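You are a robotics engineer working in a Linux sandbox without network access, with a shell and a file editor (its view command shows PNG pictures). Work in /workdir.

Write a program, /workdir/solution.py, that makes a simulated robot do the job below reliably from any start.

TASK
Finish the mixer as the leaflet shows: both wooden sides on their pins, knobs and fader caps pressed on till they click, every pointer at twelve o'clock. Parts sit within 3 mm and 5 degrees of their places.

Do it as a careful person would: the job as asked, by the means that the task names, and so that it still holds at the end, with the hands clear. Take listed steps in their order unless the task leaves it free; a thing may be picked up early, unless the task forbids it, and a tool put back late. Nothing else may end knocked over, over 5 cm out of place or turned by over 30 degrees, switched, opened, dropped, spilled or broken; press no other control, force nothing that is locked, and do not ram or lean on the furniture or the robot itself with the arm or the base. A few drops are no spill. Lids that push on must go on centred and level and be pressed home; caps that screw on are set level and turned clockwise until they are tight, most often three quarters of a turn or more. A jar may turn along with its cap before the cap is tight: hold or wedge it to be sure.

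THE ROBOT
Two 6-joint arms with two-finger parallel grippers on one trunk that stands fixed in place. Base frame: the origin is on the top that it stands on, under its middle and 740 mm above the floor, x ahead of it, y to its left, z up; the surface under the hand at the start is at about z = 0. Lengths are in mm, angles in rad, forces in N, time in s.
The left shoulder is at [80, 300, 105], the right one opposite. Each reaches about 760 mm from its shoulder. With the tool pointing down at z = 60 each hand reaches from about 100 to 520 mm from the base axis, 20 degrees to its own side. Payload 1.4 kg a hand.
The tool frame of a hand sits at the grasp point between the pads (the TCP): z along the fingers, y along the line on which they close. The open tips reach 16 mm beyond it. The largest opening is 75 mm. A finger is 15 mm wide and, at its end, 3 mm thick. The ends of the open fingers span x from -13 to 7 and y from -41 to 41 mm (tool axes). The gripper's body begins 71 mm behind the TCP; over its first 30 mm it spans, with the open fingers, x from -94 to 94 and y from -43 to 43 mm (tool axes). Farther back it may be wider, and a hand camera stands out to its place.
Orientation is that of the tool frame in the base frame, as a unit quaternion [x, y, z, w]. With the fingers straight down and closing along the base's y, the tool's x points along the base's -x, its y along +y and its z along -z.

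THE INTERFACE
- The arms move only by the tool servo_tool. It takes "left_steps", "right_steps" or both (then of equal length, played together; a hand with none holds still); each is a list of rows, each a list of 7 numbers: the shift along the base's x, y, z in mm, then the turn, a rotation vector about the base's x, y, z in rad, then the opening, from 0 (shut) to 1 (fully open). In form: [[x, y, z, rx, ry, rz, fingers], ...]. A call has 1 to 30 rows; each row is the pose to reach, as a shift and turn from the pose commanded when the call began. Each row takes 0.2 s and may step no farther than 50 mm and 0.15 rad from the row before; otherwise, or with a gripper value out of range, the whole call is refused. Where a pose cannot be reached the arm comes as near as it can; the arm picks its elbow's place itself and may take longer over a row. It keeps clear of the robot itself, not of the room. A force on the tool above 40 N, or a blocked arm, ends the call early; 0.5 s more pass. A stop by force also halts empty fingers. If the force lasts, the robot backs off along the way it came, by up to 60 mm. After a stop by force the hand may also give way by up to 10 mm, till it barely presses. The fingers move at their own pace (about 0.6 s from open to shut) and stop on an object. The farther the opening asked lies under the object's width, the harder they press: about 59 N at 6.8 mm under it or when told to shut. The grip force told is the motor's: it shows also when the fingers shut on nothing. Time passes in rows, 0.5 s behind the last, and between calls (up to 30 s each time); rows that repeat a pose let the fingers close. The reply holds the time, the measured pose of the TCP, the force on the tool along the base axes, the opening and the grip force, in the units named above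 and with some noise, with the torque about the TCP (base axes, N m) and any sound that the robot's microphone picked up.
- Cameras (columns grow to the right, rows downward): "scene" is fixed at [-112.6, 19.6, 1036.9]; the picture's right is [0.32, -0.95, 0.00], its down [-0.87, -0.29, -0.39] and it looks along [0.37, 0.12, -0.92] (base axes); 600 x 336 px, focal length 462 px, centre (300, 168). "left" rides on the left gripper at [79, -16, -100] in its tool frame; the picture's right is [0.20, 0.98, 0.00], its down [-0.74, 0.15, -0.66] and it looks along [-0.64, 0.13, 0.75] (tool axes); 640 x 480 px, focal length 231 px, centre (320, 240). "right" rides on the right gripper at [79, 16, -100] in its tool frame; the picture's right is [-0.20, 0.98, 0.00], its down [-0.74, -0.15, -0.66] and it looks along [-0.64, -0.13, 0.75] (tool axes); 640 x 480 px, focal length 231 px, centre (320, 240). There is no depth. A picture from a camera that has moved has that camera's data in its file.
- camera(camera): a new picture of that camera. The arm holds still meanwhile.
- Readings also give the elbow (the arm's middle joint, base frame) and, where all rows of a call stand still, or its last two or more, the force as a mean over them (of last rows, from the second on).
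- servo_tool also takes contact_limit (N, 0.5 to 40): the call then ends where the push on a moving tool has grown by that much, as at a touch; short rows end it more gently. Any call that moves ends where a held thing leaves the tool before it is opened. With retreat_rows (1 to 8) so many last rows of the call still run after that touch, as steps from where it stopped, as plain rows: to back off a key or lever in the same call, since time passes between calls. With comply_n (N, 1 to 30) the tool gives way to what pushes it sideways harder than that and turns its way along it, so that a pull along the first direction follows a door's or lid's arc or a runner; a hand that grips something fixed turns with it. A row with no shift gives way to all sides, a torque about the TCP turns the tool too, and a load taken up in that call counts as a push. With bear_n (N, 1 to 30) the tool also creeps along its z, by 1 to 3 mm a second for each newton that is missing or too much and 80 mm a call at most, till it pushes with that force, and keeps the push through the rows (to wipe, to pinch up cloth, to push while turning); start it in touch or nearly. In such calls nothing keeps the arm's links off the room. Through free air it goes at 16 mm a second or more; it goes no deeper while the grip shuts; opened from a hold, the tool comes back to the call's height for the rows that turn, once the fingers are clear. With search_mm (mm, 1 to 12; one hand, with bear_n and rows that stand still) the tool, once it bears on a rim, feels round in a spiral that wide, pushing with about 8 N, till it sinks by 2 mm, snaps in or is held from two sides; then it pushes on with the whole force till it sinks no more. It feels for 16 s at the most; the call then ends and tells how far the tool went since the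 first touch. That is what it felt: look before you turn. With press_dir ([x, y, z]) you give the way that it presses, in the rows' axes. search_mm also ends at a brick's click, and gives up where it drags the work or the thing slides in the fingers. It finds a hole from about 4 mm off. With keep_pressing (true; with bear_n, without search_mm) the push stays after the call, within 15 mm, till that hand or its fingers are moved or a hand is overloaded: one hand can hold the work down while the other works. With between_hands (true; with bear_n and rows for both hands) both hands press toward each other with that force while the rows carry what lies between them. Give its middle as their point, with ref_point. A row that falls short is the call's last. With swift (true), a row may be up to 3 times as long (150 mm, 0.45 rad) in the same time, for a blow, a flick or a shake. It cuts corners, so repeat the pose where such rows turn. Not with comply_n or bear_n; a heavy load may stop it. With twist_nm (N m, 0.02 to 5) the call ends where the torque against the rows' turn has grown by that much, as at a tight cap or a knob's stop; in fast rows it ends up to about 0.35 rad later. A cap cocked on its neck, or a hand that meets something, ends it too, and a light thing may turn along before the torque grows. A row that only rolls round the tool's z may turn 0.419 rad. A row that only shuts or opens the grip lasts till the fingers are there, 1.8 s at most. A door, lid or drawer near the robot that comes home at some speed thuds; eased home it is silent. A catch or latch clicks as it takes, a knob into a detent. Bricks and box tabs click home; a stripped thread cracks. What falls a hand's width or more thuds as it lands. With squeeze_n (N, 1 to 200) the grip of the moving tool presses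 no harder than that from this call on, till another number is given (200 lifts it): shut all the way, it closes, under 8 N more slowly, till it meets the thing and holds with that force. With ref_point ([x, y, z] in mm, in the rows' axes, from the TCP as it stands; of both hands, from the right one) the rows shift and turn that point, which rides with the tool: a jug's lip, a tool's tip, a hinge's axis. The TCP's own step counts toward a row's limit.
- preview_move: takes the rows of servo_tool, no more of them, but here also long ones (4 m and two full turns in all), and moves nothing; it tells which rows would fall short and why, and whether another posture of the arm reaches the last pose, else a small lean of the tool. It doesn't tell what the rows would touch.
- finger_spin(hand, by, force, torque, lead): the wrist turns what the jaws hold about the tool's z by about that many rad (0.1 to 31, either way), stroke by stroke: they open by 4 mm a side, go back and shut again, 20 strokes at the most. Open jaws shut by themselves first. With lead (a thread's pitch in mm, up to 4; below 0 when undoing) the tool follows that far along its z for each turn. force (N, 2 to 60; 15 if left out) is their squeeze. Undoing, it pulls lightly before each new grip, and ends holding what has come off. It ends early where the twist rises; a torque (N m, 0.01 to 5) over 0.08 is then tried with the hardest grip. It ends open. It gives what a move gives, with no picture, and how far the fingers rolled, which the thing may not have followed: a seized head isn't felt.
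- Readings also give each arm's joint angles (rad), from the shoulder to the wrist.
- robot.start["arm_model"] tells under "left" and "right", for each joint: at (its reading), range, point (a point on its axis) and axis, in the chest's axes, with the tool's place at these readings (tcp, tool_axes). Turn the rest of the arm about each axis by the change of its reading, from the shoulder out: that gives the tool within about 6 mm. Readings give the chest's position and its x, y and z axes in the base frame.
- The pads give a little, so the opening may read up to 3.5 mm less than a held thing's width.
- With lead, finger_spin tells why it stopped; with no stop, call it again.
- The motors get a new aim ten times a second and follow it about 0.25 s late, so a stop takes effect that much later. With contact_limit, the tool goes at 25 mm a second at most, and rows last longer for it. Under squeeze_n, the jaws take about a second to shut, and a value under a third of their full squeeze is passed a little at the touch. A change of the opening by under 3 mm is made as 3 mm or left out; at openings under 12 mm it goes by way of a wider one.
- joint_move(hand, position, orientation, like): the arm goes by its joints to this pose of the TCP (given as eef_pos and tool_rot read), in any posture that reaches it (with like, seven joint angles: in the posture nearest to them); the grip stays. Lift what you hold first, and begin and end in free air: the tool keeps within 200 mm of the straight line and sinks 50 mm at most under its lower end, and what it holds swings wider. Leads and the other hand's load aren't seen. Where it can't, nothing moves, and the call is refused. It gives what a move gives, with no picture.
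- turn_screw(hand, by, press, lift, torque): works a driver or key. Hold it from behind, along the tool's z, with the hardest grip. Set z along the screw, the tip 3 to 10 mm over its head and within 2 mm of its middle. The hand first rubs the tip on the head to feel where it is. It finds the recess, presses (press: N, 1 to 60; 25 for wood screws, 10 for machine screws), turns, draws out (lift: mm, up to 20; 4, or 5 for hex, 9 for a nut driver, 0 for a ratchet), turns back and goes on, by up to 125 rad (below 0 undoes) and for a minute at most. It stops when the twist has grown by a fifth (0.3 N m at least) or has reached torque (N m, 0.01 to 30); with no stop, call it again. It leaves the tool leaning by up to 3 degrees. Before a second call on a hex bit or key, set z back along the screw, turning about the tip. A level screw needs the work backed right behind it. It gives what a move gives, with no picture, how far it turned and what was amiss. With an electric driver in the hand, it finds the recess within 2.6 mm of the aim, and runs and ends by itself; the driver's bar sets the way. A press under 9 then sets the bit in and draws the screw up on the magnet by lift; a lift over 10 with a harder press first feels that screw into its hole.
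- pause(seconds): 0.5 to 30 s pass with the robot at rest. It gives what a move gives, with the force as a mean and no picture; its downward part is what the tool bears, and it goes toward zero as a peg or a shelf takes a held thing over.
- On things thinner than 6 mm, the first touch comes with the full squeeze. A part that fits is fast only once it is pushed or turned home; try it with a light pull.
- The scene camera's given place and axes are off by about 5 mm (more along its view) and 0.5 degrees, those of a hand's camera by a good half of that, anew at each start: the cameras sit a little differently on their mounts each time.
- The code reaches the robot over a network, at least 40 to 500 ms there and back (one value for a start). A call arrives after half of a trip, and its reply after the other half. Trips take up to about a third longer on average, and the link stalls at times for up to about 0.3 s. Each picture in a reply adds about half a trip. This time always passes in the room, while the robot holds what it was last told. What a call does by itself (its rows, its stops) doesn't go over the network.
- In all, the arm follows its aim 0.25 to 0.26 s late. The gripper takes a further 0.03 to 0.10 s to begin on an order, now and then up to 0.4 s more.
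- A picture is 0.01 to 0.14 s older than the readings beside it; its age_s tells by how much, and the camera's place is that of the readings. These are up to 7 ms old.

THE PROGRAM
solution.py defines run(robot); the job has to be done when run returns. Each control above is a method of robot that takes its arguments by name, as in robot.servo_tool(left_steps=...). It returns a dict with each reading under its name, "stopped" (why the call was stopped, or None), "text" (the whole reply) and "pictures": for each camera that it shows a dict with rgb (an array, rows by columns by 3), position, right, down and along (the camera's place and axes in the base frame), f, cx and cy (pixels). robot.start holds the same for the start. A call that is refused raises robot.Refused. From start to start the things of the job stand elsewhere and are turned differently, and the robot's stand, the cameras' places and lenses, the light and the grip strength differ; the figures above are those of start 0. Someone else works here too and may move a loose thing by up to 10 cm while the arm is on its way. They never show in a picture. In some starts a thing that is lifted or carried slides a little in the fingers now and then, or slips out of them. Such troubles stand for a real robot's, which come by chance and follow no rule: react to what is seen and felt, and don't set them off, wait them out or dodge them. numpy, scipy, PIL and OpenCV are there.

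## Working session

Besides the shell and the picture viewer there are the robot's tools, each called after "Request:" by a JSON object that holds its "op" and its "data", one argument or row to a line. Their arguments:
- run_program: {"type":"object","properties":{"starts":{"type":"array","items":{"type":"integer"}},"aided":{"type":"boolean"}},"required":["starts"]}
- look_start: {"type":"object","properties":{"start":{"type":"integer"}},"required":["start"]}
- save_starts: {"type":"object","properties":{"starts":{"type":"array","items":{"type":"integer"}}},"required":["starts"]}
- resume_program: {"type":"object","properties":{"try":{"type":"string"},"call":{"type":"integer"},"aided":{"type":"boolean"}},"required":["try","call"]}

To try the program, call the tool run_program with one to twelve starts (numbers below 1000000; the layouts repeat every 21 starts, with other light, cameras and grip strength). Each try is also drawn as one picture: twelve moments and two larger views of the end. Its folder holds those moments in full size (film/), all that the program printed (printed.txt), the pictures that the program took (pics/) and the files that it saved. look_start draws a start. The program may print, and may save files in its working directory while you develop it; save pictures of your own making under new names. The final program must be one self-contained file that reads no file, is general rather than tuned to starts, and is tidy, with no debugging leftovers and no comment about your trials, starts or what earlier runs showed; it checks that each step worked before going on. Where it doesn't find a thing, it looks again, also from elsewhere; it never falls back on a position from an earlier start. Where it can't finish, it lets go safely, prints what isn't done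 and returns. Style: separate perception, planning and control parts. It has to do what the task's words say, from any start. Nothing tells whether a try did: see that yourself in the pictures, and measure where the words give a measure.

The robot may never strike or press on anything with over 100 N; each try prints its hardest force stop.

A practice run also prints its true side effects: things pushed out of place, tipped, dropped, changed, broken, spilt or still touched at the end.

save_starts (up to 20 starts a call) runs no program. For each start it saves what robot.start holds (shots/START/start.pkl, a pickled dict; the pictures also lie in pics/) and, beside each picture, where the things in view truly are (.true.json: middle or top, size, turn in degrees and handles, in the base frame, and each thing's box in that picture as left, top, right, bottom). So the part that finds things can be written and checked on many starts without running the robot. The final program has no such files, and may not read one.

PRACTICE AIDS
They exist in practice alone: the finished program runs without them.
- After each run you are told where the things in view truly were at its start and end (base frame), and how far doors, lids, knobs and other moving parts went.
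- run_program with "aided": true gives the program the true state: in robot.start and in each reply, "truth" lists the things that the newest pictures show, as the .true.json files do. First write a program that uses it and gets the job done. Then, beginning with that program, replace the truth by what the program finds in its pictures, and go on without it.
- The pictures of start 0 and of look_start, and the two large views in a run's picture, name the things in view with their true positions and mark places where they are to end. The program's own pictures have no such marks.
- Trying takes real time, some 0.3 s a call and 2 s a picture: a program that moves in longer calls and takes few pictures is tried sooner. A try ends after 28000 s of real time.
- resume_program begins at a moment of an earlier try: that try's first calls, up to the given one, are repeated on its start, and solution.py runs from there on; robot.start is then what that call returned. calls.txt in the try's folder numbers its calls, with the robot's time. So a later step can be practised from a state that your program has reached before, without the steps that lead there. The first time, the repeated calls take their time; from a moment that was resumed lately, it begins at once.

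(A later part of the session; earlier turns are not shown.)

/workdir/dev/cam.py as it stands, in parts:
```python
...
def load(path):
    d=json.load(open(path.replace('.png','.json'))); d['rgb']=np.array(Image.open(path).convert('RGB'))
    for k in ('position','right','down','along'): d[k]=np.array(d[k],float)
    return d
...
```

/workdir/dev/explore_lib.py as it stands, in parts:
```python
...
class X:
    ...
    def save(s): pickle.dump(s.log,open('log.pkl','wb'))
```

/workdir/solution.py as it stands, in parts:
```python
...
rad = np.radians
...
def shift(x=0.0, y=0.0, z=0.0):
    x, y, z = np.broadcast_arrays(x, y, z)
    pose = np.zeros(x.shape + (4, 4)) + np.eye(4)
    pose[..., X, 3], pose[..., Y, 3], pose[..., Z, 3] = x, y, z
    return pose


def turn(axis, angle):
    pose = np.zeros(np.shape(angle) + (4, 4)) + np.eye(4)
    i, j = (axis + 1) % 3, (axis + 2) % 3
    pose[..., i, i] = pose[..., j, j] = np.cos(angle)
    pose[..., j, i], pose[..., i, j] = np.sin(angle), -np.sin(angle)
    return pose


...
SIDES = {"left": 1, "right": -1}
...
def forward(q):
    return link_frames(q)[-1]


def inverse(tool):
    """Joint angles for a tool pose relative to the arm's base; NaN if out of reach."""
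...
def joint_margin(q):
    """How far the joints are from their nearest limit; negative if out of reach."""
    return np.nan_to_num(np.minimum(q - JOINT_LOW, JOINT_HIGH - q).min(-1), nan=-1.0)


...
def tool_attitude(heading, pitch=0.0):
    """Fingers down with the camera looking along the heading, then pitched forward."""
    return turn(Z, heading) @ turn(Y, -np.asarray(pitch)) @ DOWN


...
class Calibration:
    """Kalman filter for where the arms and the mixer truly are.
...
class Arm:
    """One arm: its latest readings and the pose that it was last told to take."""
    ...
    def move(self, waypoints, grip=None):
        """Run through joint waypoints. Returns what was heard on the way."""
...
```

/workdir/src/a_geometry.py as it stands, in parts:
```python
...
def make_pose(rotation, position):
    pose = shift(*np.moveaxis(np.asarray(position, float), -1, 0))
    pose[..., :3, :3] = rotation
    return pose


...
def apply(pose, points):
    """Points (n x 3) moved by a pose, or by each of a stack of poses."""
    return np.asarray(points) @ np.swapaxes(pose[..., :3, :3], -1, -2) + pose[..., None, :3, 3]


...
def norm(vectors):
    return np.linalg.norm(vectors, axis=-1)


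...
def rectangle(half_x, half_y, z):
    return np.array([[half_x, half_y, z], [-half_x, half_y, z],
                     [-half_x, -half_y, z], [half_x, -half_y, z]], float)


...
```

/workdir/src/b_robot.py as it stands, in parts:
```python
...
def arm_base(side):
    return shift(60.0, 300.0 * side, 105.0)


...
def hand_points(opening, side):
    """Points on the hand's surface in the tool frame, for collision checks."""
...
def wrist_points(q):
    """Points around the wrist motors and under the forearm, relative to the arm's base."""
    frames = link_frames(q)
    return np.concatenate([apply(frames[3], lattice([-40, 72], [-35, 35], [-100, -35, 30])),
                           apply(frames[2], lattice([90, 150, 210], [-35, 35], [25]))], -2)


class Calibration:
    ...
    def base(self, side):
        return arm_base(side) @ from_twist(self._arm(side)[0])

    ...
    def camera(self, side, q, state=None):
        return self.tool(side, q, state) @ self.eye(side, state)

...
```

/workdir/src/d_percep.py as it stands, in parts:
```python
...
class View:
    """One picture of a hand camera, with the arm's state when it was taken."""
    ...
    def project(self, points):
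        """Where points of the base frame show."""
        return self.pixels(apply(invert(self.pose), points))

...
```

```bash
cd /workdir; head -30 runs/014_start0/printed.txt | cut -c1-700
```

```text
[ 0.6  -0.34  1.69  1.36  0.   -0.  ] [ 0.   -0.02  1.14  1.5  -0.    0.  ] [ 0.   -0.22  1.85  1.38 -0.    0.  ]
[0.66, -1.02, 2.47, 1.02, -0.61, -0.62] {'stopped': None, 'text': "left hand would fall short: row 1 (row 1: the arm would meet the robot's body; short by 24.0 mm and 0.157 rad; no clear posture reaches the last pose from here; it does with the tool turned by [-0.157, 0.035, -0.192] rad about the base axes)", 'left hand would fall short': "row 1 (row 1: the arm would meet the robot's body; short by 24.0 mm and 0.157 rad; no clear posture reaches the last pose from here; it does with the tool turned by [-0.157, 0.035, -0.192] rad about the base axes)", 'truth': [{'name': 'mixer', 'centre': [351.0, 87.0, 31.0], 'size': [245.0, 190.0, 61.0], 'yaw': -89.0, 'tilt': 0, 'foot_top_z': [0.0, 61.0]}, 
[1.19, -0.95, 2.46, 1.0, -0.64, -0.68] {'stopped': None, 'text': "left hand would fall short: row 1 (row 1: the arm would meet the robot's body; short by 14.0 mm and 0.07 rad; no clear posture reaches the last pose from here; it does with the tool turned by [-0.157, -0.052, -0.192] rad about the base axes)", 'left hand would fall short': "row 1 (row 1: the arm would meet the robot's body; short by 14.0 mm and 0.07 rad; no clear posture reaches the last pose from here; it does with the tool turned by [-0.157, -0.052, -0.192] rad about the base axes)", 'truth': [{'name': 'mixer', 'centre': [351.0, 87.0, 31.0], 'size': [245.0, 190.0, 61.0], 'yaw': -89.0, 'tilt': 0, 'foot_top_z': [0.0, 61.0]}, {
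[-0.62, -1.21, 2.4, 1.09, -0.13, -0.11] {'stopped': None, 'text': "left hand would fall short: row 1 (row 1: the arm would meet the robot's body; short by 42.0 mm and 0.244 rad; no clear posture reaches the last pose from here; it does with the tool turned by [0.052, 0.209, -0.14] rad about the base axes)", 'left hand would fall short': "row 1 (row 1: the arm would meet the robot's body; short by 42.0 mm and 0.244 rad; no clear posture reaches the last pose from here; it does with the tool turned by [0.052, 0.209, -0.14] rad about the base axes)", 'truth': [{'name': 'mixer', 'centre': [351.0, 87.0, 31.0], 'size': [245.0, 190.0, 61.0], 'yaw': -89.0, 'tilt': 0, 'foot_top_z': [0.0, 61.0]}, {'na
[-1.64, 0.69, 0.77, 1.26, 0.79, 1.01] {'stopped': None, 'text': 'left hand would fall short: row 1 (row 1: the arm would meet the other arm; short by 53.0 mm and 0.087 rad; no clear posture reaches the last pose from here; it does with the tool turned by [-0.157, 0.07, -0.192] rad about the base axes)', 'left hand would fall short': 'row 1 (row 1: the arm would meet the other arm; short by 53.0 mm and 0.087 rad; no clear posture reaches the last pose from here; it does with the tool turned by [-0.157, 0.07, -0.192] rad about the base axes)', 'truth': [{'name': 'mixer', 'centre': [351.0, 87.0, 31.0], 'size': [245.0, 190.0, 61.0], 'yaw': -89.0, 'tilt': 0, 'foot_top_z': [0.0, 61.0]}, {'name': '
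[0.19, -0.85, 2.22, 1.19, -0.69, -0.76] {'stopped': None, 'text': 'every row is in reach', 'every row is in reach': '', 'truth': [{'name': 'mixer', 'centre': [351.0, 87.0, 31.0], 'size': [245.0, 190.0, 61.0], 'yaw': -89.0, 'tilt': 0, 'foot_top_z': [0.0, 61.0]}, {'name': 'walnut side panel', 'centre': [294.0, 243.0, 27.0], 'size': [16.0, 190.0, 54.0], 'yaw': -90.0, 'tilt': 0, 'foot_top_z': [0.0, 54.0]}, {'name': 'walnut side panel', 'centre': [197.0, -29.0, 27.0], 'size': [16.0, 190.0, 54.0], 'yaw': -175.0, 'tilt': 0, 'foot_top_z': [0.0, 54.0]}, {'name': 'red mixer knob', 'centre': [276.0, 321.0, 9.0], 'size': [17.0, 17.0, 18.0], 'yaw': 143.0, 'tilt': 0, 'foot_top_z': [0.0, 18.0]}, {'name': '
0 19 60 0 [ 0.   -0.66  2.69  1.12 -0.    0.  ] left hand would fall short: row 1 (row 1: the arm would meet the robot's body; short by 114.0 mm and 0.314 rad; no clear posture reaches the last pose
0 19 60 1.5 [ 0.61 -0.83  2.73  1.23 -0.    0.89] left hand would fall short: row 1 (row 1: the arm would meet the robot's body; short by 65.0 mm and 0.227 rad; no clear posture reaches the last pose 
0 19 90 0 [ 0.   -0.5   2.62  1.02 -0.    0.  ] left hand would fall short: row 1 (row 1: the arm would meet the robot's body; short by 99.0 mm and 0.279 rad; no clear posture reaches the last pose 
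0 19 90 1.5 [ 0.44 -0.67  2.69  1.12 -0.    1.06] left hand would fall short: row 1 (row 1: the arm would meet the robot's body; short by 42.0 mm and 0.157 rad; no clear posture reaches the last pose 
0 19 120 0 [ 0.   -0.35  2.54  0.95 -0.    0.  ] left hand would fall short: row 1 (row 1: the arm would meet the robot's body; short by 84.0 mm and 0.244 rad; no clear posture reaches the last pose 
0 19 120 1.5 [ 0.34 -0.51  2.63  1.03 -0.    1.16] every row is in reach
0 19 150 0 [ 0.   -0.21  2.45  0.91 -0.    0.  ] left hand would fall short: row 1 (row 1: the arm would meet the robot's body; short by 52.0 mm and 0.157 rad; no clear posture reaches the last pose 
0 19 150 1.5 [ 0.28 -0.37  2.55  0.96 -0.    1.22] every row is in reach
0 19 180 0 [ 0.   -0.09  2.35  0.89 -0.    0.  ] every row is in reach
0 19 180 1.5 [ 0.24 -0.24  2.47  0.91 -0.    1.26] every row is in reach
0 120 60 0 [ 0.   -0.67  2.29  1.52 -0.    0.  ] left hand would fall short: row 1 (row 1: the arm would meet the robot's body; short by 28.0 mm and 0.105 rad; no clear posture reaches the last pose 
0 120 60 1.5 lim [ 0.61 -0.78  2.32  1.6  -0.    0.89]
0 120 90 0 [ 0.   -0.54  2.24  1.45 -0.    0.  ] every row is in reach
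0 120 90 1.5 [ 0.44 -0.67  2.29  1.53 -0.    1.06] every row is in reach
0 120 120 0 [ 0.   -0.42  2.17  1.39 -0.    0.  ] every row is in reach
0 120 120 1.5 [ 0.34 -0.56  2.24  1.45 -0.    1.16] every row is in reach
0 120 150 0 [ 0.   -0.3   2.1   1.34 -0.    0.  ] every row is in reach
0 120 150 1.5 [ 0.28 -0.44  2.19  1.4  -0.    1.22] every row is in reach
0 120 180 0 [ 0.   -0.18  2.01  1.31 -0.    0.  ] every row is in reach
0 120 180 1.5 [ 0.24 -0.32  2.11  1.35 -0.    1.26] every row is in reach
-1.2 19 60 0 [-1.2  -0.66  2.69  1.12 -0.   -0.  ] left hand would fall short: row 1 (row 1: the arm would meet the robot's body; short by 125.0 mm and 0.716 rad; no clear posture reaches the last pose
-1.2 19 60 1.5 [-0.59 -0.83  2.73  1.23 -0.    0.89] left hand would fall short: row 1 (row 1: the arm would meet the robot's body; short by 118.0 mm and 0.192 rad; no clear posture reaches the last pose
-1.2 19 90 0 [-1.2  -0.5   2.62  1.02 -0.   -0.  ] left hand would fall short: row 1 (row 1: the arm would meet the robot's body; short by 152.0 mm and 0.838 rad; no clear posture reaches the last pose
-1.2 19 90 1.5 [-0.76 -0.67  2.69  1.12 -0.    1.06] left hand would fall short: row 1 (row 1: the arm would meet the robot's body; short by 111.0 mm and 0.175 rad; no clear posture reaches the last pose
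```

```bash
cd /workdir; cat > dev/s2.py <<'E'

import pickle,time
np.set_printoptions(precision=2,suppress=True,linewidth=150)
def run(robot):
    cal=Calibration(); arms=[Arm(robot,n,cal) for n in SIDES]
    ring_q=lambda sw,r,z,p: inverse(turn(Z,sw)@shift(r,0,z-105)@tool_attitude(0,p))
    park=lambda a: ring_q(a.side*1.2,220,230,rad(25))
    for a in arms: a.move([ring_q(a.q[0],290,300,rad(30)),park(a)],grip=0)
    a=arms[0]; a.move(ring_q(0,260,150,0),grip=40)
    def prev(q):
        P=forward(q); row=np.r_[P[:3,3]-a.aim[:3,3],Rotation.from_matrix(P[:3,:3]@a.aim[:3,:3].T).as_rotvec(),40/75]
        try: r=robot.preview_move(left_steps=[row.tolist()])
        except robot.Refused as e: return {'text':'REF '+str(e)}
        return r
    out=[]; rng=np.random.default_rng(int(abs(robot.start['left_eef_pos'][0]*10)))
    while len(out)<500:
        mode=rng.random()
        if mode<.6: sw=rng.uniform(-1.9,1.9); r=rng.uniform(70,240)
        else: sw=rng.uniform(-1.9,-1.0); r=rng.uniform(150,520)
        z=rng.choice([19,19,62,rng.uniform(19,200)])
        q=inverse(turn(Z,sw)@shift(r,0,z-105)@tool_attitude(rng.uniform(-2.6,2.6),rad(rng.choice([0,0,rng.uniform(-25,35)]))))
        if joint_margin(q)<.03: continue
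        out.append((q,prev(q)['text']))
    pickle.dump((out,arms[1].q),open('prev.pkl','wb'))
E
cat src/[a-f]_*.py dev/s2.py > solution.py
```

```text
(no output)
```

Request:
{"op": "run_program", "data": {
  "starts": [0,1],
  "aided": true
}}

```text
start 0: the program ran to its end; ended at 37 s after 503 calls; force stops 0; side effects: none; picture: runs/015_start0/film.png
truly, at the start (base frame, mm): mixer middle [351.0, 87.0, 31.0], turned -89.0 degrees; walnut side panel middle [294.0, 243.0, 27.0], turned -90.0 degrees; walnut side panel middle [197.0, -29.0, 27.0], turned -175.0 degrees; red mixer knob middle [276.0, 321.0, 9.0], turned 143.0 degrees; red mixer knob middle [265.0, -239.0, 9.0], turned 38.0 degrees; red mixer knob middle [419.0, 375.0, 9.0], turned 169.0 degrees; red mixer knob middle [124.0, -181.0, 9.0], turned 9.0 degrees; blue mixer knob middle [339.0, 361.0, 9.0], turned -157.0 degrees; blue mixer knob middle [462.0, -94.0, 9.0], turned -134.0 degrees; blue mixer knob middle [332.0, -238.0, 9.0], turned 19.0 degrees; blue mixer knob middle [371.0, 314.0, 9.0], turned 164.0 degrees; yellow mixer knob middle [276.0, -102.0, 9.0], turned -39.0 degrees; white fader cap middle [185.0, 433.0, 7.0], turned 145.0 degrees; white fader cap middle [392.0, -222.0, 7.0], turned 157.0 degrees; white fader cap middle [167.0, 240.0, 7.0], turned -101.0 degrees; white fader cap middle [403.0, -101.0, 7.0], turned 80.0 degrees
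truly, at the end (base frame, mm): mixer middle [351.0, 87.0, 31.0], turned -89.0 degrees; walnut side panel middle [294.0, 243.0, 27.0], turned -90.0 degrees; walnut side panel middle [197.0, -29.0, 27.0], turned -175.0 degrees; red mixer knob middle [276.0, 321.0, 9.0], turned 143.0 degrees; red mixer knob middle [265.0, -239.0, 9.0], turned 38.0 degrees; red mixer knob middle [419.0, 375.0, 9.0], turned 169.0 degrees; red mixer knob middle [124.0, -181.0, 9.0], turned 9.0 degrees; blue mixer knob middle [339.0, 361.0, 9.0], turned -157.0 degrees; blue mixer knob middle [462.0, -94.0, 9.0], turned -134.0 degrees; blue mixer knob middle [332.0, -238.0, 9.0], turned 19.0 degrees; blue mixer knob middle [371.0, 314.0, 9.0], turned 164.0 degrees; yellow mixer knob middle [276.0, -102.0, 9.0], turned -39.0 degrees; white fader cap middle [392.0, -222.0, 7.0], turned 157.0 degrees; white fader cap middle [167.0, 240.0, 7.0], turned -101.0 degrees; white fader cap middle [403.0, -101.0, 7.0], turned 80.0 degrees; green fader cap middle [468.0, 273.0, 7.0], turned -122.0 degrees

start 1: the program ran to its end; ended at 129 s after 503 calls; force stops 0; side effects: none; picture: runs/015_start1/film.png
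truly, at the start (base frame, mm): mixer middle [327.0, 20.0, 31.0], turned -90.0 degrees; walnut side panel middle [252.0, 171.0, 27.0], turned -91.0 degrees; walnut side panel middle [518.0, -253.0, 27.0], turned 94.0 degrees; red mixer knob middle [150.0, 98.0, 9.0], turned 51.0 degrees; red mixer knob middle [338.0, -246.0, 9.0], turned -104.0 degrees; red mixer knob middle [135.0, 31.0, 9.0], turned 161.0 degrees; blue mixer knob middle [372.0, 300.0, 9.0], turned 54.0 degrees; blue mixer knob middle [327.0, -135.0, 9.0], turned 154.0 degrees; blue mixer knob middle [190.0, -235.0, 9.0], turned -96.0 degrees; blue mixer knob middle [369.0, 213.0, 9.0], turned -164.0 degrees; yellow mixer knob middle [274.0, -149.0, 9.0], turned -30.0 degrees; white fader cap middle [294.0, 364.0, 7.0], turned 12.0 degrees; white fader cap middle [420.0, -172.0, 7.0], turned -5.0 degrees; white fader cap middle [282.0, 216.0, 7.0], turned -5.0 degrees; white fader cap middle [460.0, -134.0, 7.0], turned 29.0 degrees; green fader cap middle [280.0, 263.0, 7.0], turned 12.0 degrees
truly, at the end (base frame, mm): mixer middle [327.0, 20.0, 31.0], turned -90.0 degrees; walnut side panel middle [252.0, 171.0, 27.0], turned -91.0 degrees; walnut side panel middle [518.0, -253.0, 27.0], turned 94.0 degrees; red mixer knob middle [150.0, 98.0, 9.0], turned 51.0 degrees; red mixer knob middle [338.0, -246.0, 9.0], turned -104.0 degrees; red mixer knob middle [245.0, 348.0, 9.0], turned -1.0 degrees; red mixer knob middle [135.0, 31.0, 9.0], turned 161.0 degrees; blue mixer knob middle [372.0, 300.0, 9.0], turned 54.0 degrees; blue mixer knob middle [327.0, -135.0, 9.0], turned 154.0 degrees; blue mixer knob middle [190.0, -235.0, 9.0], turned -96.0 degrees; blue mixer knob middle [369.0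, 213.0, 9.0], turned -164.0 degrees; yellow mixer knob middle [274.0, -149.0, 9.0], turned -30.0 degrees; white fader cap middle [294.0, 364.0, 7.0], turned 12.0 degrees; white fader cap middle [420.0, -172.0, 7.0], turned -5.0 degrees; white fader cap middle [282.0, 216.0, 7.0], turned -5.0 degrees; white fader cap middle [460.0, -134.0, 7.0], turned 29.0 degrees
```

```bash
cd /workdir; cat > dev/base.py <<'E'
import glob
for _f in sorted(glob.glob('/workdir/src/[a-f]*_*.py')): exec(compile(open(_f).read(),_f,'exec'))
import pickle,time,sys
np.set_printoptions(precision=2,suppress=True,linewidth=170)
from PIL import Image
E
cat > tmp/q2.py <<'E'
exec(open('/workdir/dev/base.py').read())
import collections,re
D=[]
for s in (0,1): o,qr=pickle.load(open(f'/workdir/runs/015_start{s}/prev.pkl','rb')); D+=o
kind=lambda t: 'ok' if t.startswith('every') else (re.search(r'row 1: ([^;]*)',t).group(1) if 'row 1:' in t else t[:40])+(' |END' if 'no clear posture' in t else ' |path')
print(collections.Counter(kind(t) for q,t in D))
Q=np.array([q for q,t in D]); K=np.array([kind(t) for q,t in D])
T=arm_base(1)@forward(Q); H=apply(T,hand_points(40,1)); W=apply(arm_base(1),wrist_points(Q))
P=np.concatenate([H,W],1)
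d=norm(P[...,:2]-[60,300]).min(1); d2=norm(P[...,:2]-[60,-300]).min(1); d3=norm(P[...,:2]-[-20,0]).min(1)
for lo in range(0,140,10):
    m=(d>=lo)&(d<lo+10)&(d2>150)&(d3>100); print(lo,dict(collections.Counter(K[m])))
print()
for lo in range(0,200,20):
    m=(d2>=lo)&(d2<lo+20)&(d>100); print(lo,dict(collections.Counter(K[m])))
print()
for lo in range(0,200,20):
    m=(d3>=lo)&(d3<lo+20)&(d>100)&(d2>150); print(lo,dict(collections.Counter(K[m])))
E
python3 tmp/q2.py
```

```text
Counter({'ok': 591, "the arm would meet the robot's body |END": 313, "the arm would meet the robot's body |path": 32, 'joint 6 at its end (1 is at the shoulder) |END': 32, 'joint 6 at its end (1 is at the shoulder) |path': 27, 'joint 4 at its end (1 is at the shoulder) |END': 2, 'joint 4 at its end (1 is at the shoulder) |path': 1, "the arm can't take that pose from this posture |path": 1, 'joint 4, 6 at its end (1 is at the shoulder) |END': 1})
0 {np.str_("the arm would meet the robot's body |END"): 18}
10 {np.str_("the arm would meet the robot's body |END"): 33, np.str_('ok'): 2}
20 {np.str_("the arm would meet the robot's body |END"): 26, np.str_('ok'): 2}
30 {np.str_("the arm would meet the robot's body |END"): 100, np.str_('ok'): 81, np.str_("the arm would meet the robot's body |path"): 3, np.str_('joint 6 at its end (1 is at the shoulder) |END'): 4, np.str_('joint 4 at its end (1 is at the shoulder) |path'): 1}
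40 {np.str_('ok'): 67, np.str_("the arm would meet the robot's body |END"): 31, np.str_('joint 6 at its end (1 is at the shoulder) |END'): 5, np.str_("the arm would meet the robot's body |path"): 7, np.str_('joint 6 at its end (1 is at the shoulder) |path'): 2}
50 {np.str_('ok'): 36, np.str_("the arm would meet the robot's body |END"): 4, np.str_("the arm would meet the robot's body |path"): 1}
60 {np.str_("the arm would meet the robot's body |path"): 3, np.str_('ok'): 34, np.str_('joint 6 at its end (1 is at the shoulder) |path'): 1, np.str_("the arm would meet the robot's body |END"): 1}
70 {np.str_('ok'): 34, np.str_('joint 6 at its end (1 is at the shoulder) |path'): 2, np.str_("the arm would meet the robot's body |path"): 1}
80 {np.str_('ok'): 24, np.str_("the arm would meet the robot's body |path"): 1}
90 {np.str_('ok'): 27}
100 {np.str_('ok'): 16}
110 {np.str_('ok'): 19}
120 {np.str_('ok'): 23}
130 {np.str_('ok'): 16}

0 {}
20 {np.str_("the arm would meet the robot's body |END"): 1}
40 {np.str_('joint 6 at its end (1 is at the shoulder) |END'): 1, np.str_('ok'): 1, np.str_("the arm would meet the robot's body |END"): 1}
60 {np.str_('ok'): 4, np.str_("the arm would meet the robot's body |path"): 1, np.str_("the arm would meet the robot's body |END"): 2}
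80 {np.str_('ok'): 4, np.str_('joint 6 at its end (1 is at the shoulder) |END'): 1}
100 {np.str_('ok'): 11, np.str_("the arm would meet the robot's body |END"): 6, np.str_('joint 6 at its end (1 is at the shoulder) |END'): 3, np.str_("the arm would meet the robot's body |path"): 2}
120 {np.str_('ok'): 9, np.str_("the arm would meet the robot's body |END"): 3, np.str_('joint 6 at its end (1 is at the shoulder) |path'): 2, np.str_("the arm would meet the robot's body |path"): 2}
140 {np.str_("the arm would meet the robot's body |END"): 9, np.str_("the arm would meet the robot's body |path"): 1, np.str_('ok'): 4, np.str_('joint 6 at its end (1 is at the shoulder) |END'): 2}
160 {np.str_('ok'): 10, np.str_("the arm would meet the robot's body |END"): 5, np.str_('joint 6 at its end (1 is at the shoulder) |END'): 1}
180 {np.str_('ok'): 18, np.str_("the arm would meet the robot's body |END"): 8, np.str_('joint 6 at its end (1 is at the shoulder) |END'): 4}

0 {np.str_("the arm would meet the robot's body |END"): 38, np.str_('joint 6 at its end (1 is at the shoulder) |END'): 12, np.str_('ok'): 1}
20 {np.str_("the arm would meet the robot's body |END"): 18, np.str_('ok'): 6, np.str_('joint 4 at its end (1 is at the shoulder) |END'): 1, np.str_('joint 6 at its end (1 is at the shoulder) |END'): 1}
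40 {np.str_('ok'): 10, np.str_('joint 6 at its end (1 is at the shoulder) |path'): 1, np.str_("the arm would meet the robot's body |END"): 3}
60 {np.str_('ok'): 18, np.str_('joint 6 at its end (1 is at the shoulder) |path'): 2}
80 {np.str_('ok'): 14, np.str_('joint 6 at its end (1 is at the shoulder) |path'): 1}
100 {np.str_('ok'): 19}
120 {np.str_('ok'): 20}
140 {np.str_('ok'): 18, np.str_('joint 6 at its end (1 is at the shoulder) |path'): 1}
160 {np.str_('ok'): 18}
180 {np.str_('ok'): 7}
```

```bash
cd /workdir; cat >> tmp/q2.py <<'E'
ok=np.array([not k.endswith('END') for k in K]); bad=K=="the arm would meet the robot's body |END"
ims=[]
for z0,z1 in ((0,40),(40,80),(80,120),(120,170),(170,230),(230,330)):
    im=np.full((450,300,3),255,np.uint8)
    for m,col in ((bad,(255,160,160)),(ok,(0,0,160))):
        p=P[m].reshape(-1,3); p=p[(p[:,2]>z0)&(p[:,2]<=z1)]
        u=((p[:,0]+200)/2).astype(int); v=((520-p[:,1])/2).astype(int); k=(u>=0)&(u<300)&(v>=0)&(v<450); im[v[k],u[k]]=col
    for c in ((60,300),(60,-300),(-20,0)): cv2.circle(im,(int((c[0]+200)/2),int((520-c[1])/2)),25,(0,200,0),1)
    cv2.putText(im,f'{z0}-{z1}',(5,15),0,.5,(0,0,0)); ims.append(im)
Image.fromarray(np.vstack([np.hstack(ims[:3]),np.hstack(ims[3:])])).resize((1350,1350)).save('tmp/a.png')
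E
python3 tmp/q2.py >/dev/null
```

```text
(no output)
```

View /workdir/tmp/a.png

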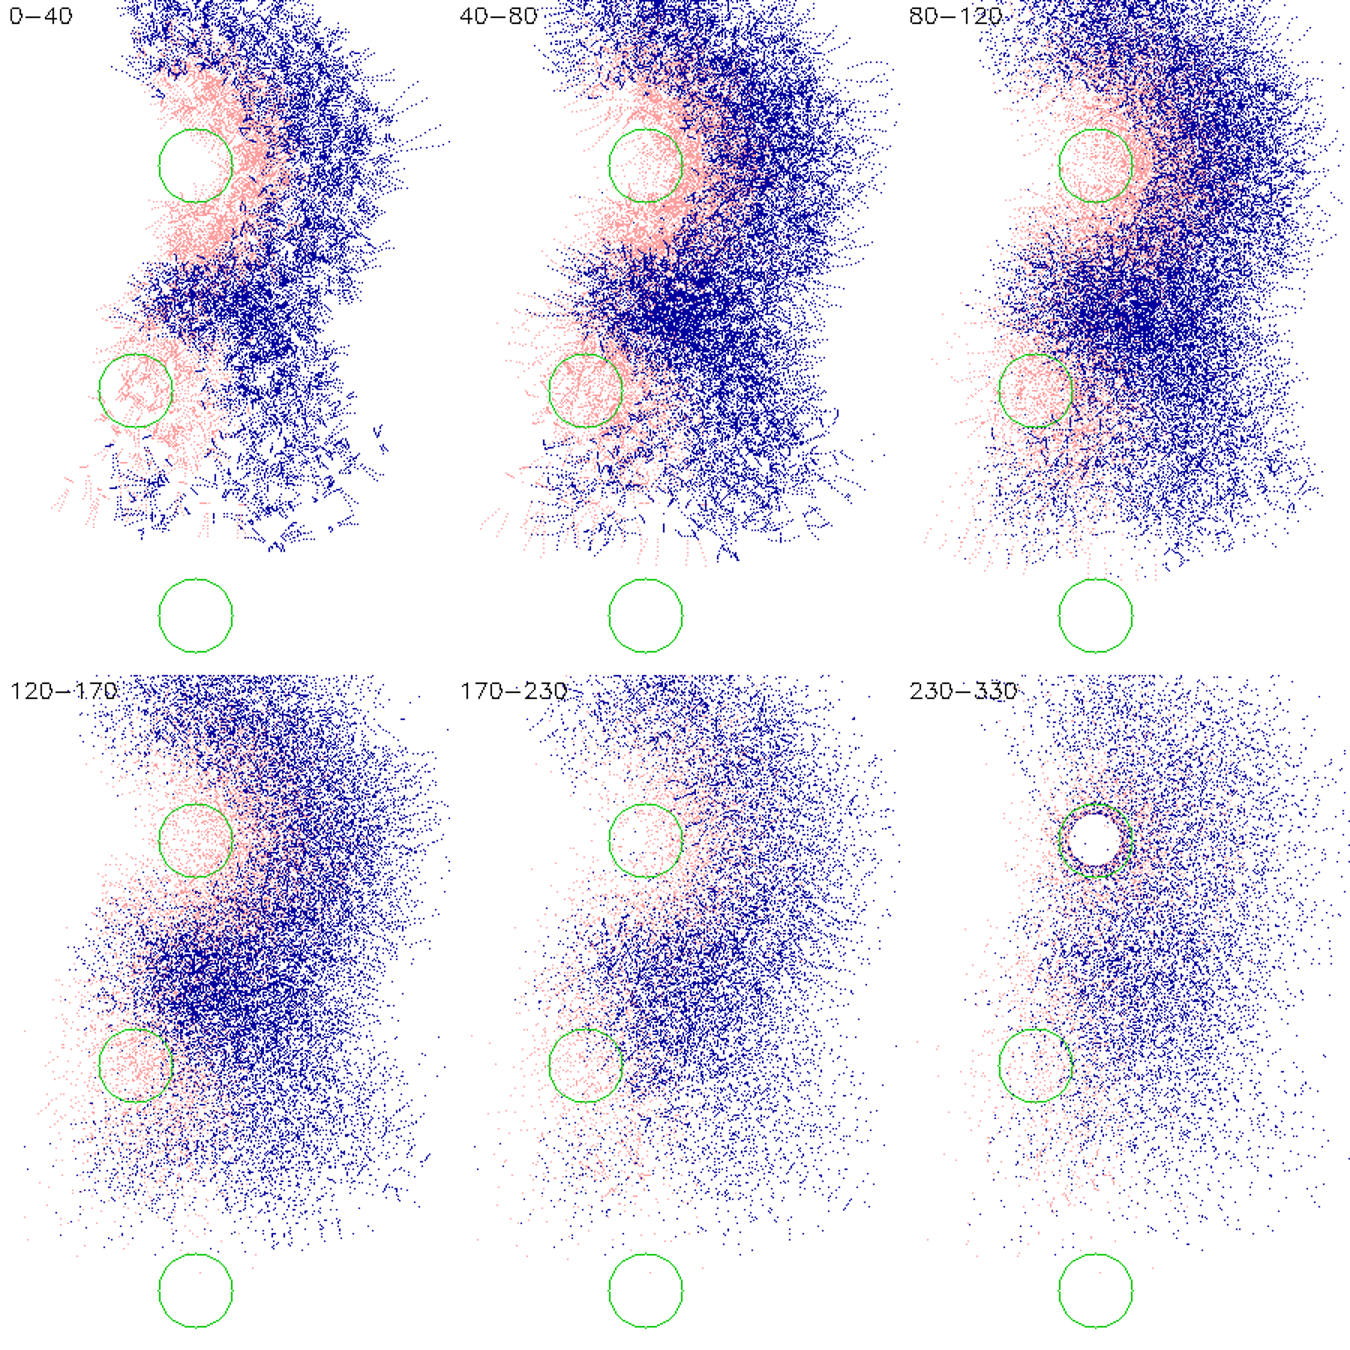

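View /workdir/runs/013_start3/film.png

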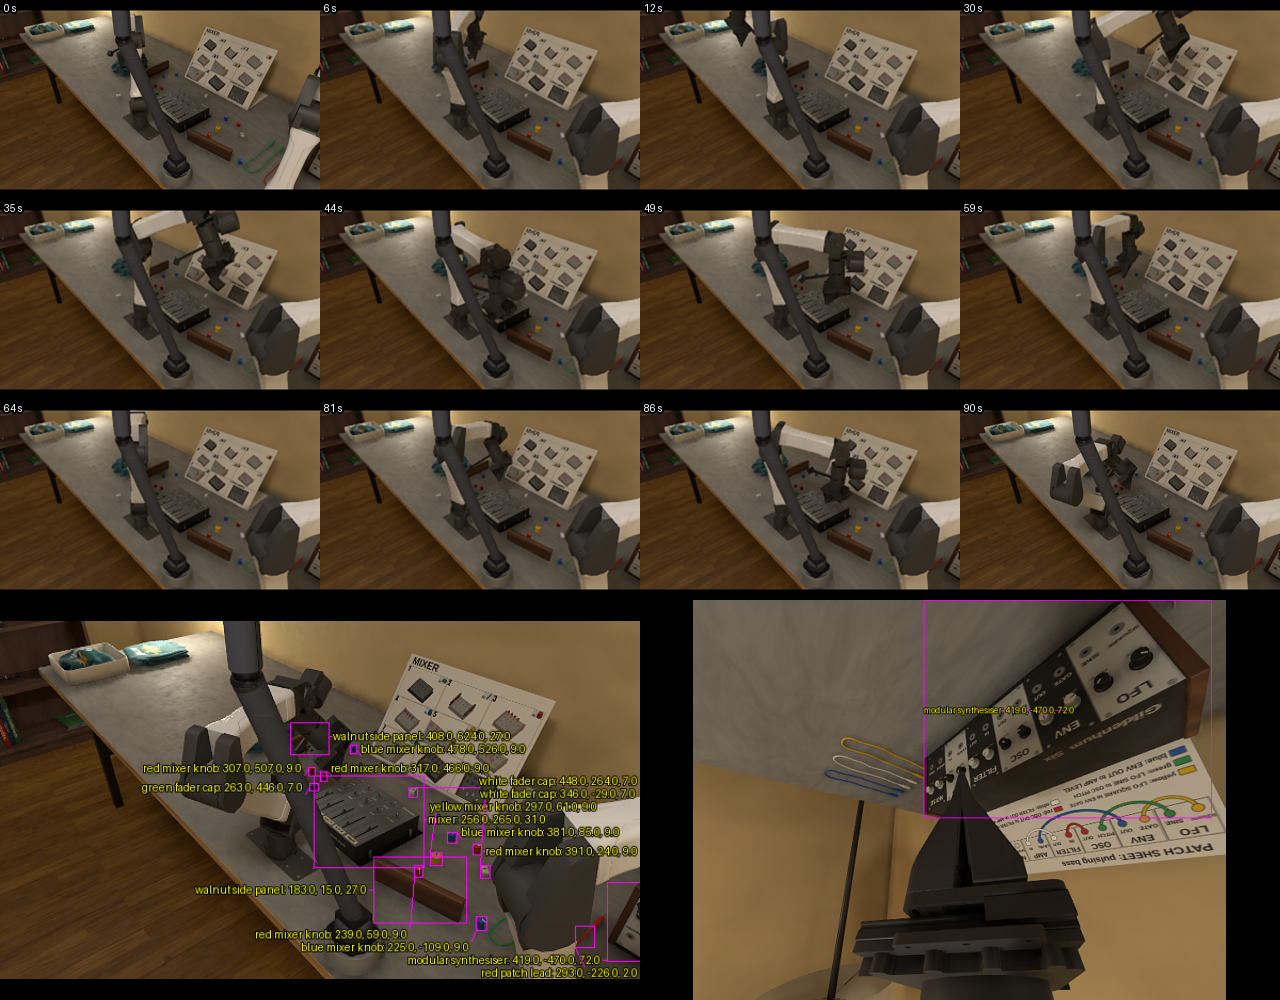

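```bash
cd /workdir; cat >> tmp/q2.py <<'E'
def boxd(p,c,h): return norm(np.maximum(abs(p-c)-h,0))
def body(P,t):
    out=[]
    for s in (1,-1):
        p=P-[60,300*s,0]
        out.append(boxd(p,[0,0,0],[36,100,t[0]]).min(1)-t[1])
        out.append(np.hypot(np.maximum(norm(p[...,:2])-t[2],0),np.maximum(p[...,2]-t[3],0)).min(1)-t[4])
    out.append(norm(P[...,:2]-[t[5],0]).min(1)-t[6])
    return np.min(out,0)
def loss(t):
    m=body(P,t); return (np.clip(m[bad]+3,0,20)).sum()*4+np.clip(-m[ok],0,30).sum()
from scipy.optimize import minimize
r=minimize(loss,[20,25,40,130,30,-20,45],method='Nelder-Mead',options=dict(maxfev=400)); t=r.x; m=body(P,t)
print('FIT',t,r.fun,(m[bad]>0).sum(),np.sort(m[bad])[-10:],(m[ok]<0).sum(),ok.sum(),np.sort(m[ok])[:10])
for t in ([20,25,40,130,30,-20,50],[20,30,40,140,35,-20,55]):
    m=body(P,t); print('FIT',t,(m[bad]>0).sum(),np.sort(m[bad])[-10:],(m[ok]<0).sum(),ok.sum())
    for q in ([0.66,-1.02,2.47,1.02,-0.61,-0.62],[1.19,-0.95,2.46,1.,-0.64,-0.68],[-0.62,-1.21,2.4,1.09,-0.13,-0.11],[-1.64,0.69,0.77,1.26,0.79,1.01],[0.19,-0.85,2.22,1.19,-0.69,-0.76]):
        q=np.array([q]); print('FIT',body(np.concatenate([apply(arm_base(1)@forward(q),hand_points(40,1)),apply(arm_base(1),wrist_points(q))],1),t))
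E
python3 tmp/q2.py | grep -A1 FIT
```

```text
FIT [ 32.84  19.62  -8.23 123.34  71.63 -10.39  37.35] 786.8004986545504 7 [-1.39 -0.67 -0.08  0.06  0.82  0.94  1.32  2.75  3.03  9.48] 63 652 [-32.97 -31.59 -27.43 -27.04 -26.72 -26.22 -22.51 -18.02 -17.19 -16.64]
FIT [20, 25, 40, 130, 30, -20, 50] 11 [ 0.41  1.    1.37  3.46  3.74  4.32  7.73 11.48 11.8  20.96] 86 652
FIT [-30.]
FIT [-27.68]
FIT [-19.23]
FIT [-11.89]
FIT [9.49]
FIT [20, 30, 40, 140, 35, -20, 55] 2 [-4.85 -4.59 -4.   -3.52 -3.26 -1.54 -1.26 -0.68  5.96  6.8 ] 138 652
FIT [-35.]
FIT [-35.]
FIT [-34.23]
FIT [-16.89]
FIT [-5.41]
```

```bash
cd /workdir; cat >> dev/base.py <<'E'
def load(run):
    views,truth,st,cov=pickle.load(open(f'/workdir/runs/{run}/survey.pkl','rb')); cal=Calibration(); cal.state,cal.covariance=st,cov
    out=[]
    for tag,p,side,q,op in views:
        v=View(p,side,q,op); v.pose=cal.camera(side,q); v.tag=tag; out.append(v)
    return out,truth,cal
def grid(ims,cols,out='/workdir/tmp/a.png',s=1):
    ims=[np.asarray(i) for i in ims]; ims=[np.dstack([i]*3) if i.ndim==2 else i for i in ims]
    h=max(i.shape[0] for i in ims); w=max(i.shape[1] for i in ims)
    ims=[np.pad(i,((0,h-i.shape[0]),(0,w-i.shape[1]),(0,0))) for i in ims]; ims+=[0*ims[0]]*(-len(ims)%cols)
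    im=np.vstack([np.hstack(ims[i:i+cols]) for i in range(0,len(ims),cols)]).astype(np.uint8)
    if s!=1: im=cv2.resize(im,None,fx=s,fy=s,interpolation=cv2.INTER_AREA if s<1 else cv2.INTER_CUBIC)
    Image.fromarray(im).save(out)
E
cat > tmp/v1.py <<'E'
exec(open('/workdir/dev/base.py').read())
V,T,cal=load('013_start2')
grid([v.rgb[::-1,::-1] for v in V if v.tag!='cal'][1:25],5,s=.55)
E
python3 tmp/v1.py; python3 -c "
import pickle;L=pickle.load(open('/workdir/tmp/layouts.pkl','rb'));print(type(L),len(L));print(L[0] if not isinstance(L,dict) else list(L.items())[0])" | cut -c1-1500
```

```text
<class 'dict'> 21
(0, [{'name': 'mixer', 'centre': [351.0, 87.0, 31.0], 'size': [245.0, 190.0, 61.0], 'yaw': -89.0, 'tilt': 0, 'foot_top_z': [0.0, 61.0], 'box': [0, 0, 233, 192]}, {'name': 'walnut side panel', 'centre': [294.0, 243.0, 27.0], 'size': [16.0, 190.0, 54.0], 'yaw': -90.0, 'tilt': 0, 'foot_top_z': [0.0, 54.0], 'box': [245, 0, 292, 148]}, {'name': 'walnut side panel', 'centre': [197.0, -29.0, 27.0], 'size': [16.0, 190.0, 54.0], 'yaw': -175.0, 'tilt': 0, 'foot_top_z': [0.0, 54.0]}, {'name': 'red mixer knob', 'centre': [276.0, 321.0, 9.0], 'size': [17.0, 17.0, 18.0], 'yaw': 143.0, 'tilt': 0, 'foot_top_z': [0.0, 18.0]}, {'name': 'red mixer knob', 'centre': [265.0, -239.0, 9.0], 'size': [17.0, 17.0, 18.0], 'yaw': 38.0, 'tilt': 0, 'foot_top_z': [0.0, 18.0]}, {'name': 'red mixer knob', 'centre': [419.0, 375.0, 9.0], 'size': [17.0, 17.0, 18.0], 'yaw': 169.0, 'tilt': 0, 'foot_top_z': [0.0, 18.0], 'box': [384, 178, 405, 201]}, {'name': 'red mixer knob', 'centre': [124.0, -181.0, 9.0], 'size': [17.0, 17.0, 18.0], 'yaw': 9.0, 'tilt': 0, 'foot_top_z': [0.0, 18.0]}, {'name': 'blue mixer knob', 'centre': [339.0, 361.0, 9.0], 'size': [17.0, 17.0, 18.0], 'yaw': -157.0, 'tilt': 0, 'foot_top_z':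 [0.0, 18.0], 'box': [407, 84, 437, 114]}, {'name': 'blue mixer knob', 'centre': [462.0, -94.0, 9.0], 'size': [17.0, 17.0, 18.0], 'yaw': -134.0, 'tilt': 0, 'foot_top_z': [0.0, 18.0]}, {'name': 'blue mixer knob', 'centre': [332.0, -238.0, 9.0], 'size': [17.0, 17.0, 18.0], 'yaw': 19.0, 'tilt': 0, 'foot_top_z': [0
```

View /workdir/tmp/a.png

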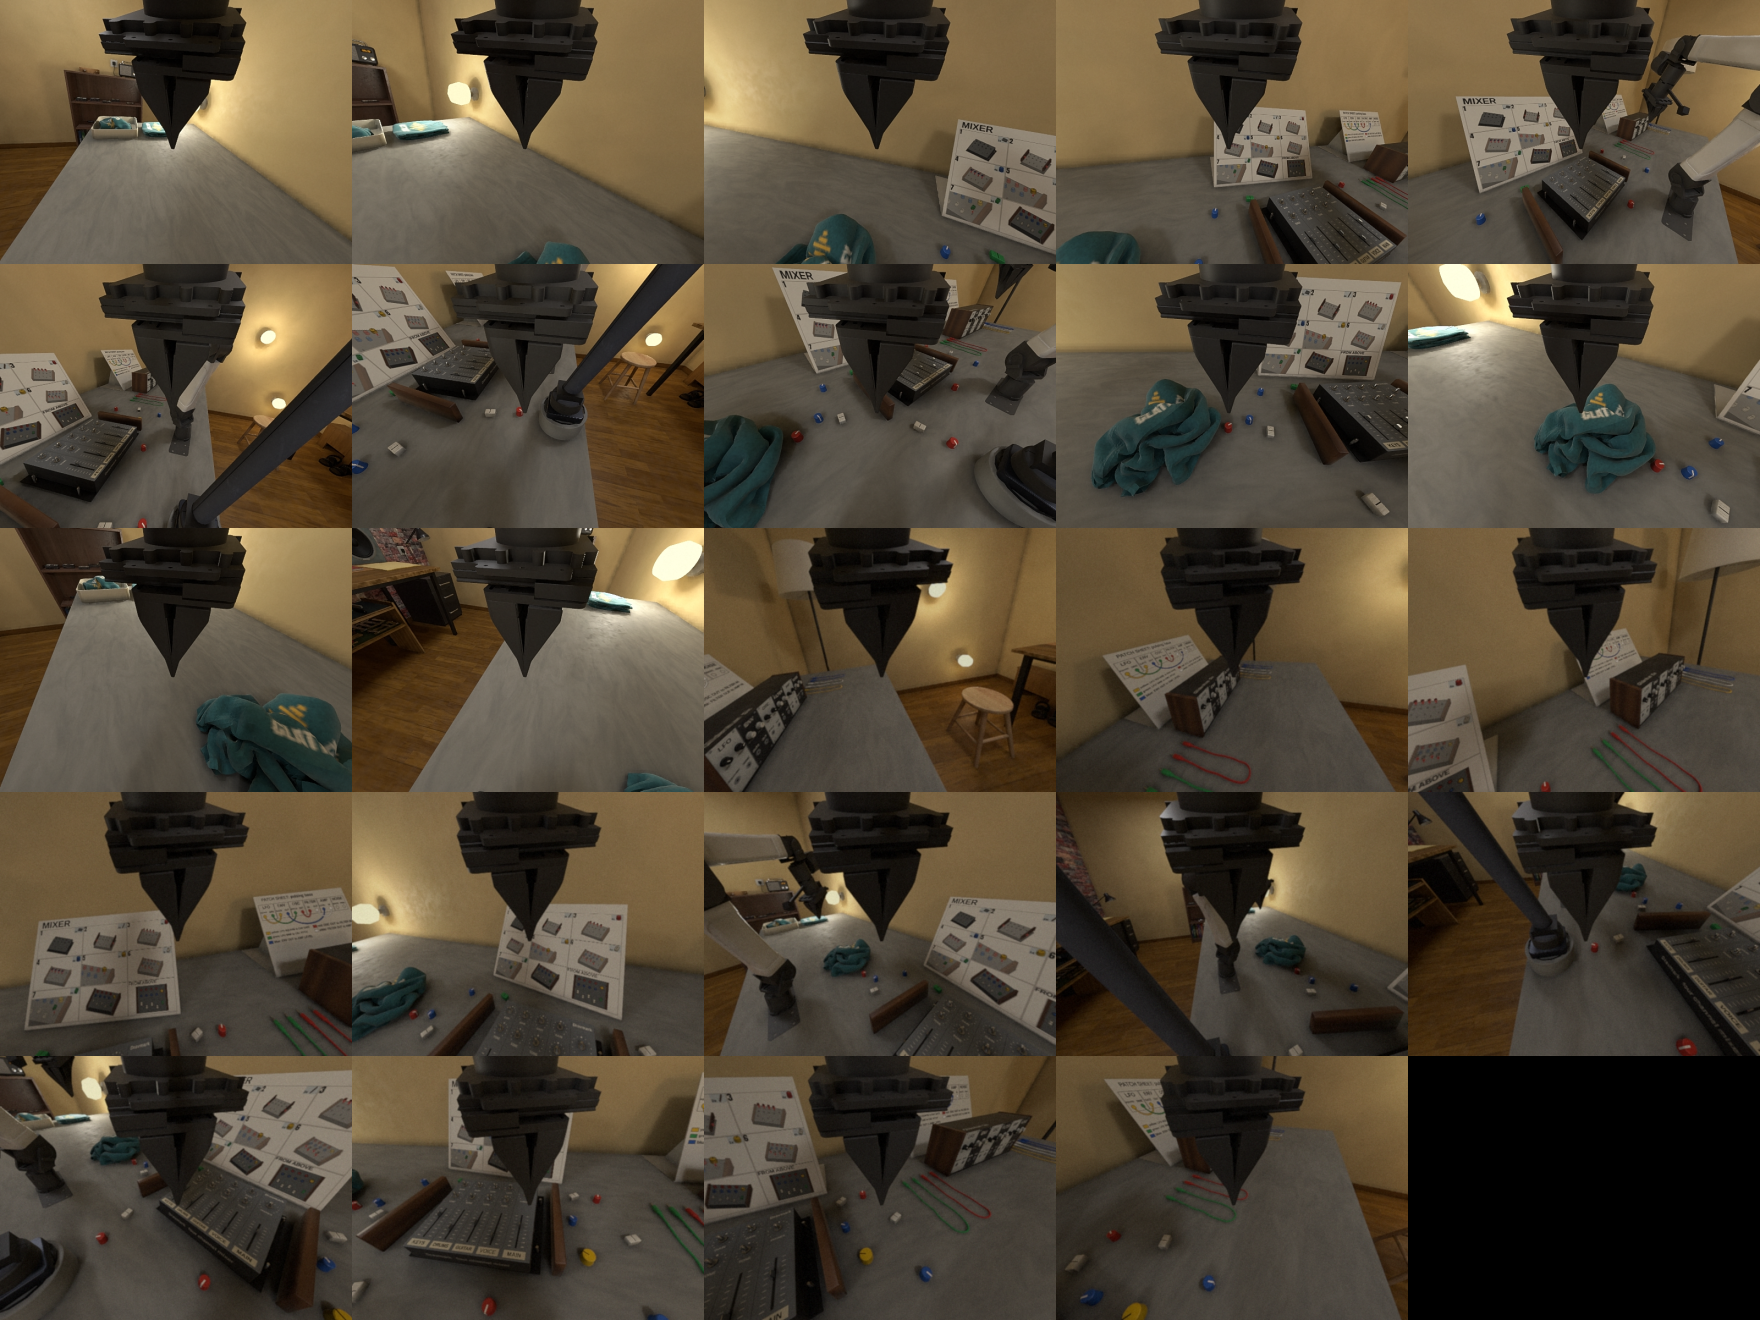

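```bash
cd /workdir; cat > tmp/v2.py <<'E'
exec(open('/workdir/dev/base.py').read())
L=pickle.load(open('tmp/layouts.pkl','rb')); ims=[]
for s in range(40):
    st=pickle.load(open(f'shots/{s}/start.pkl','rb')); p=st['pictures']['scene']; v=View(p,0,None,0); v.pose=make_pose(np.c_[p['right'],p['down'],p['along']],p['position'])
    T=L[s%21]; m=T[0]; F=shift(*m['centre'][:2],48)@turn(Z,rad(m['yaw'])); uv=v.project(apply(F,rectangle(105,95,0)))
    ins=lambda uv:((uv>0)&(uv<v.size)).all(-1)
    parts=np.array([t['centre'] for t in T if any(k in t['name'] for k in ('knob','cap','side panel'))])
    print(s,np.array(p['position']),np.array(p['along']),ins(uv).sum(),ins(v.project(parts)).sum(),len(parts))
    if s<20: ims.append(p['rgb'])
grid(ims,4,s=.75)
E
python3 tmp/v2.py
```

```text
0 [-112.6   19.6 1036.9] [ 0.37  0.12 -0.92] 4 16 16
1 [  10.4   50.  1095.7] [ 0.2   0.03 -0.98] 4 16 16
2 [  45.7   97.1 1056.1] [ 0.15 -0.21 -0.97] 4 15 15
3 [-384.2 -391.5  727. ] [ 0.51  0.64 -0.58] 4 15 15
4 [-332.5  773.9  788.5] [ 0.54 -0.47 -0.7 ] 4 16 16
5 [ -53.    41.4 1104.4] [ 0.23  0.   -0.97] 4 16 16
6 [-317.6 -593.4  883.7] [ 0.49  0.38 -0.78] 4 16 16
7 [-157.7  424.2  836.7] [ 0.39 -0.47 -0.79] 4 16 16
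8 [ -70.3 -514.9  911.5] [ 0.27  0.51 -0.82] 4 15 15
9 [ -180.1 -1030.5   756.6] [ 0.39  0.64 -0.66] 4 14 14
10 [ -48.2 -536.9  886.1] [ 0.24  0.55 -0.8 ] 4 16 16
11 [ -10.   170.  1059.4] [ 0.2  -0.26 -0.94] 4 15 15
12 [-174.8  459.   837.4] [ 0.39 -0.6  -0.7 ] 4 15 15
13 [ -11.4  -56.  1030.1] [ 0.24  0.01 -0.97] 4 15 15
14 [-298.4 -695.   987.5] [ 0.42  0.59 -0.69] 4 15 15
15 [-86.3 426.9 870.1] [ 0.28 -0.59 -0.76] 4 16 16
16 [-351.9  737.9  456.1] [ 0.59 -0.72 -0.36] 4 16 16
17 [  53.5    3.6 1052.2] [ 0.19  0.05 -0.98] 4 15 15
18 [ -56.    40.3 1040.2] [ 0.22 -0.11 -0.97] 4 16 16
19 [-118.5  358.1  935. ] [ 0.37 -0.42 -0.83] 4 14 14
20 [-152.7 -109.7  993.8] [ 0.34  0.11 -0.93] 4 15 15
21 [ -63.   -23.9 1051. ] [ 0.28  0.16 -0.95] 4 16 16
22 [-162.8 -318.4  948.3] [ 0.4   0.3  -0.86] 4 16 16
23 [-162.7  353.2  893.2] [ 0.37 -0.49 -0.79] 4 15 15
24 [-360.3 -371.8  772.7] [ 0.48  0.62 -0.62] 4 15 15
25 [-141.7 -297.2  961. ] [ 0.34  0.54 -0.77] 4 16 16
26 [-309.6 -724.3  561.2] [ 0.5   0.75 -0.43] 4 16 16
27 [-215.2  376.6  867.9] [ 0.38 -0.57 -0.73] 4 16 16
28 [ 28.8 542.8 820.7] [ 0.19 -0.59 -0.79] 4 16 16
29 [-205.6 -543.2  829.1] [ 0.43  0.55 -0.71] 4 15 15
30 [ -244.7 -1014.8   731. ] [ 0.46  0.63 -0.63] 4 14 14
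31 [ -71.1 -581.6  843.2] [ 0.31  0.58 -0.75] 4 16 16
32 [  -9.8  142.1 1067.6] [ 0.21 -0.21 -0.95] 4 15 15
33 [-125.7  407.8  901.9] [ 0.34 -0.54 -0.77] 4 15 15
34 [-266.5 -686.5  504.9] [ 0.62  0.67 -0.4 ] 4 15 15
35 [-172.9 -763.7  995. ] [ 0.32  0.63 -0.7 ] 4 15 15
36 [-101.5  366.7  904.5] [ 0.28 -0.53 -0.8 ] 4 16 16
37 [-128.9 -458.5  877.8] [ 0.32  0.53 -0.79] 4 16 16
38 [ -52.1   26.9 1016.7] [ 0.31 -0.03 -0.95] 4 15 15
39 [-118.8  100.3 1012. ] [ 0.28 -0.19 -0.94] 4 16 16
```

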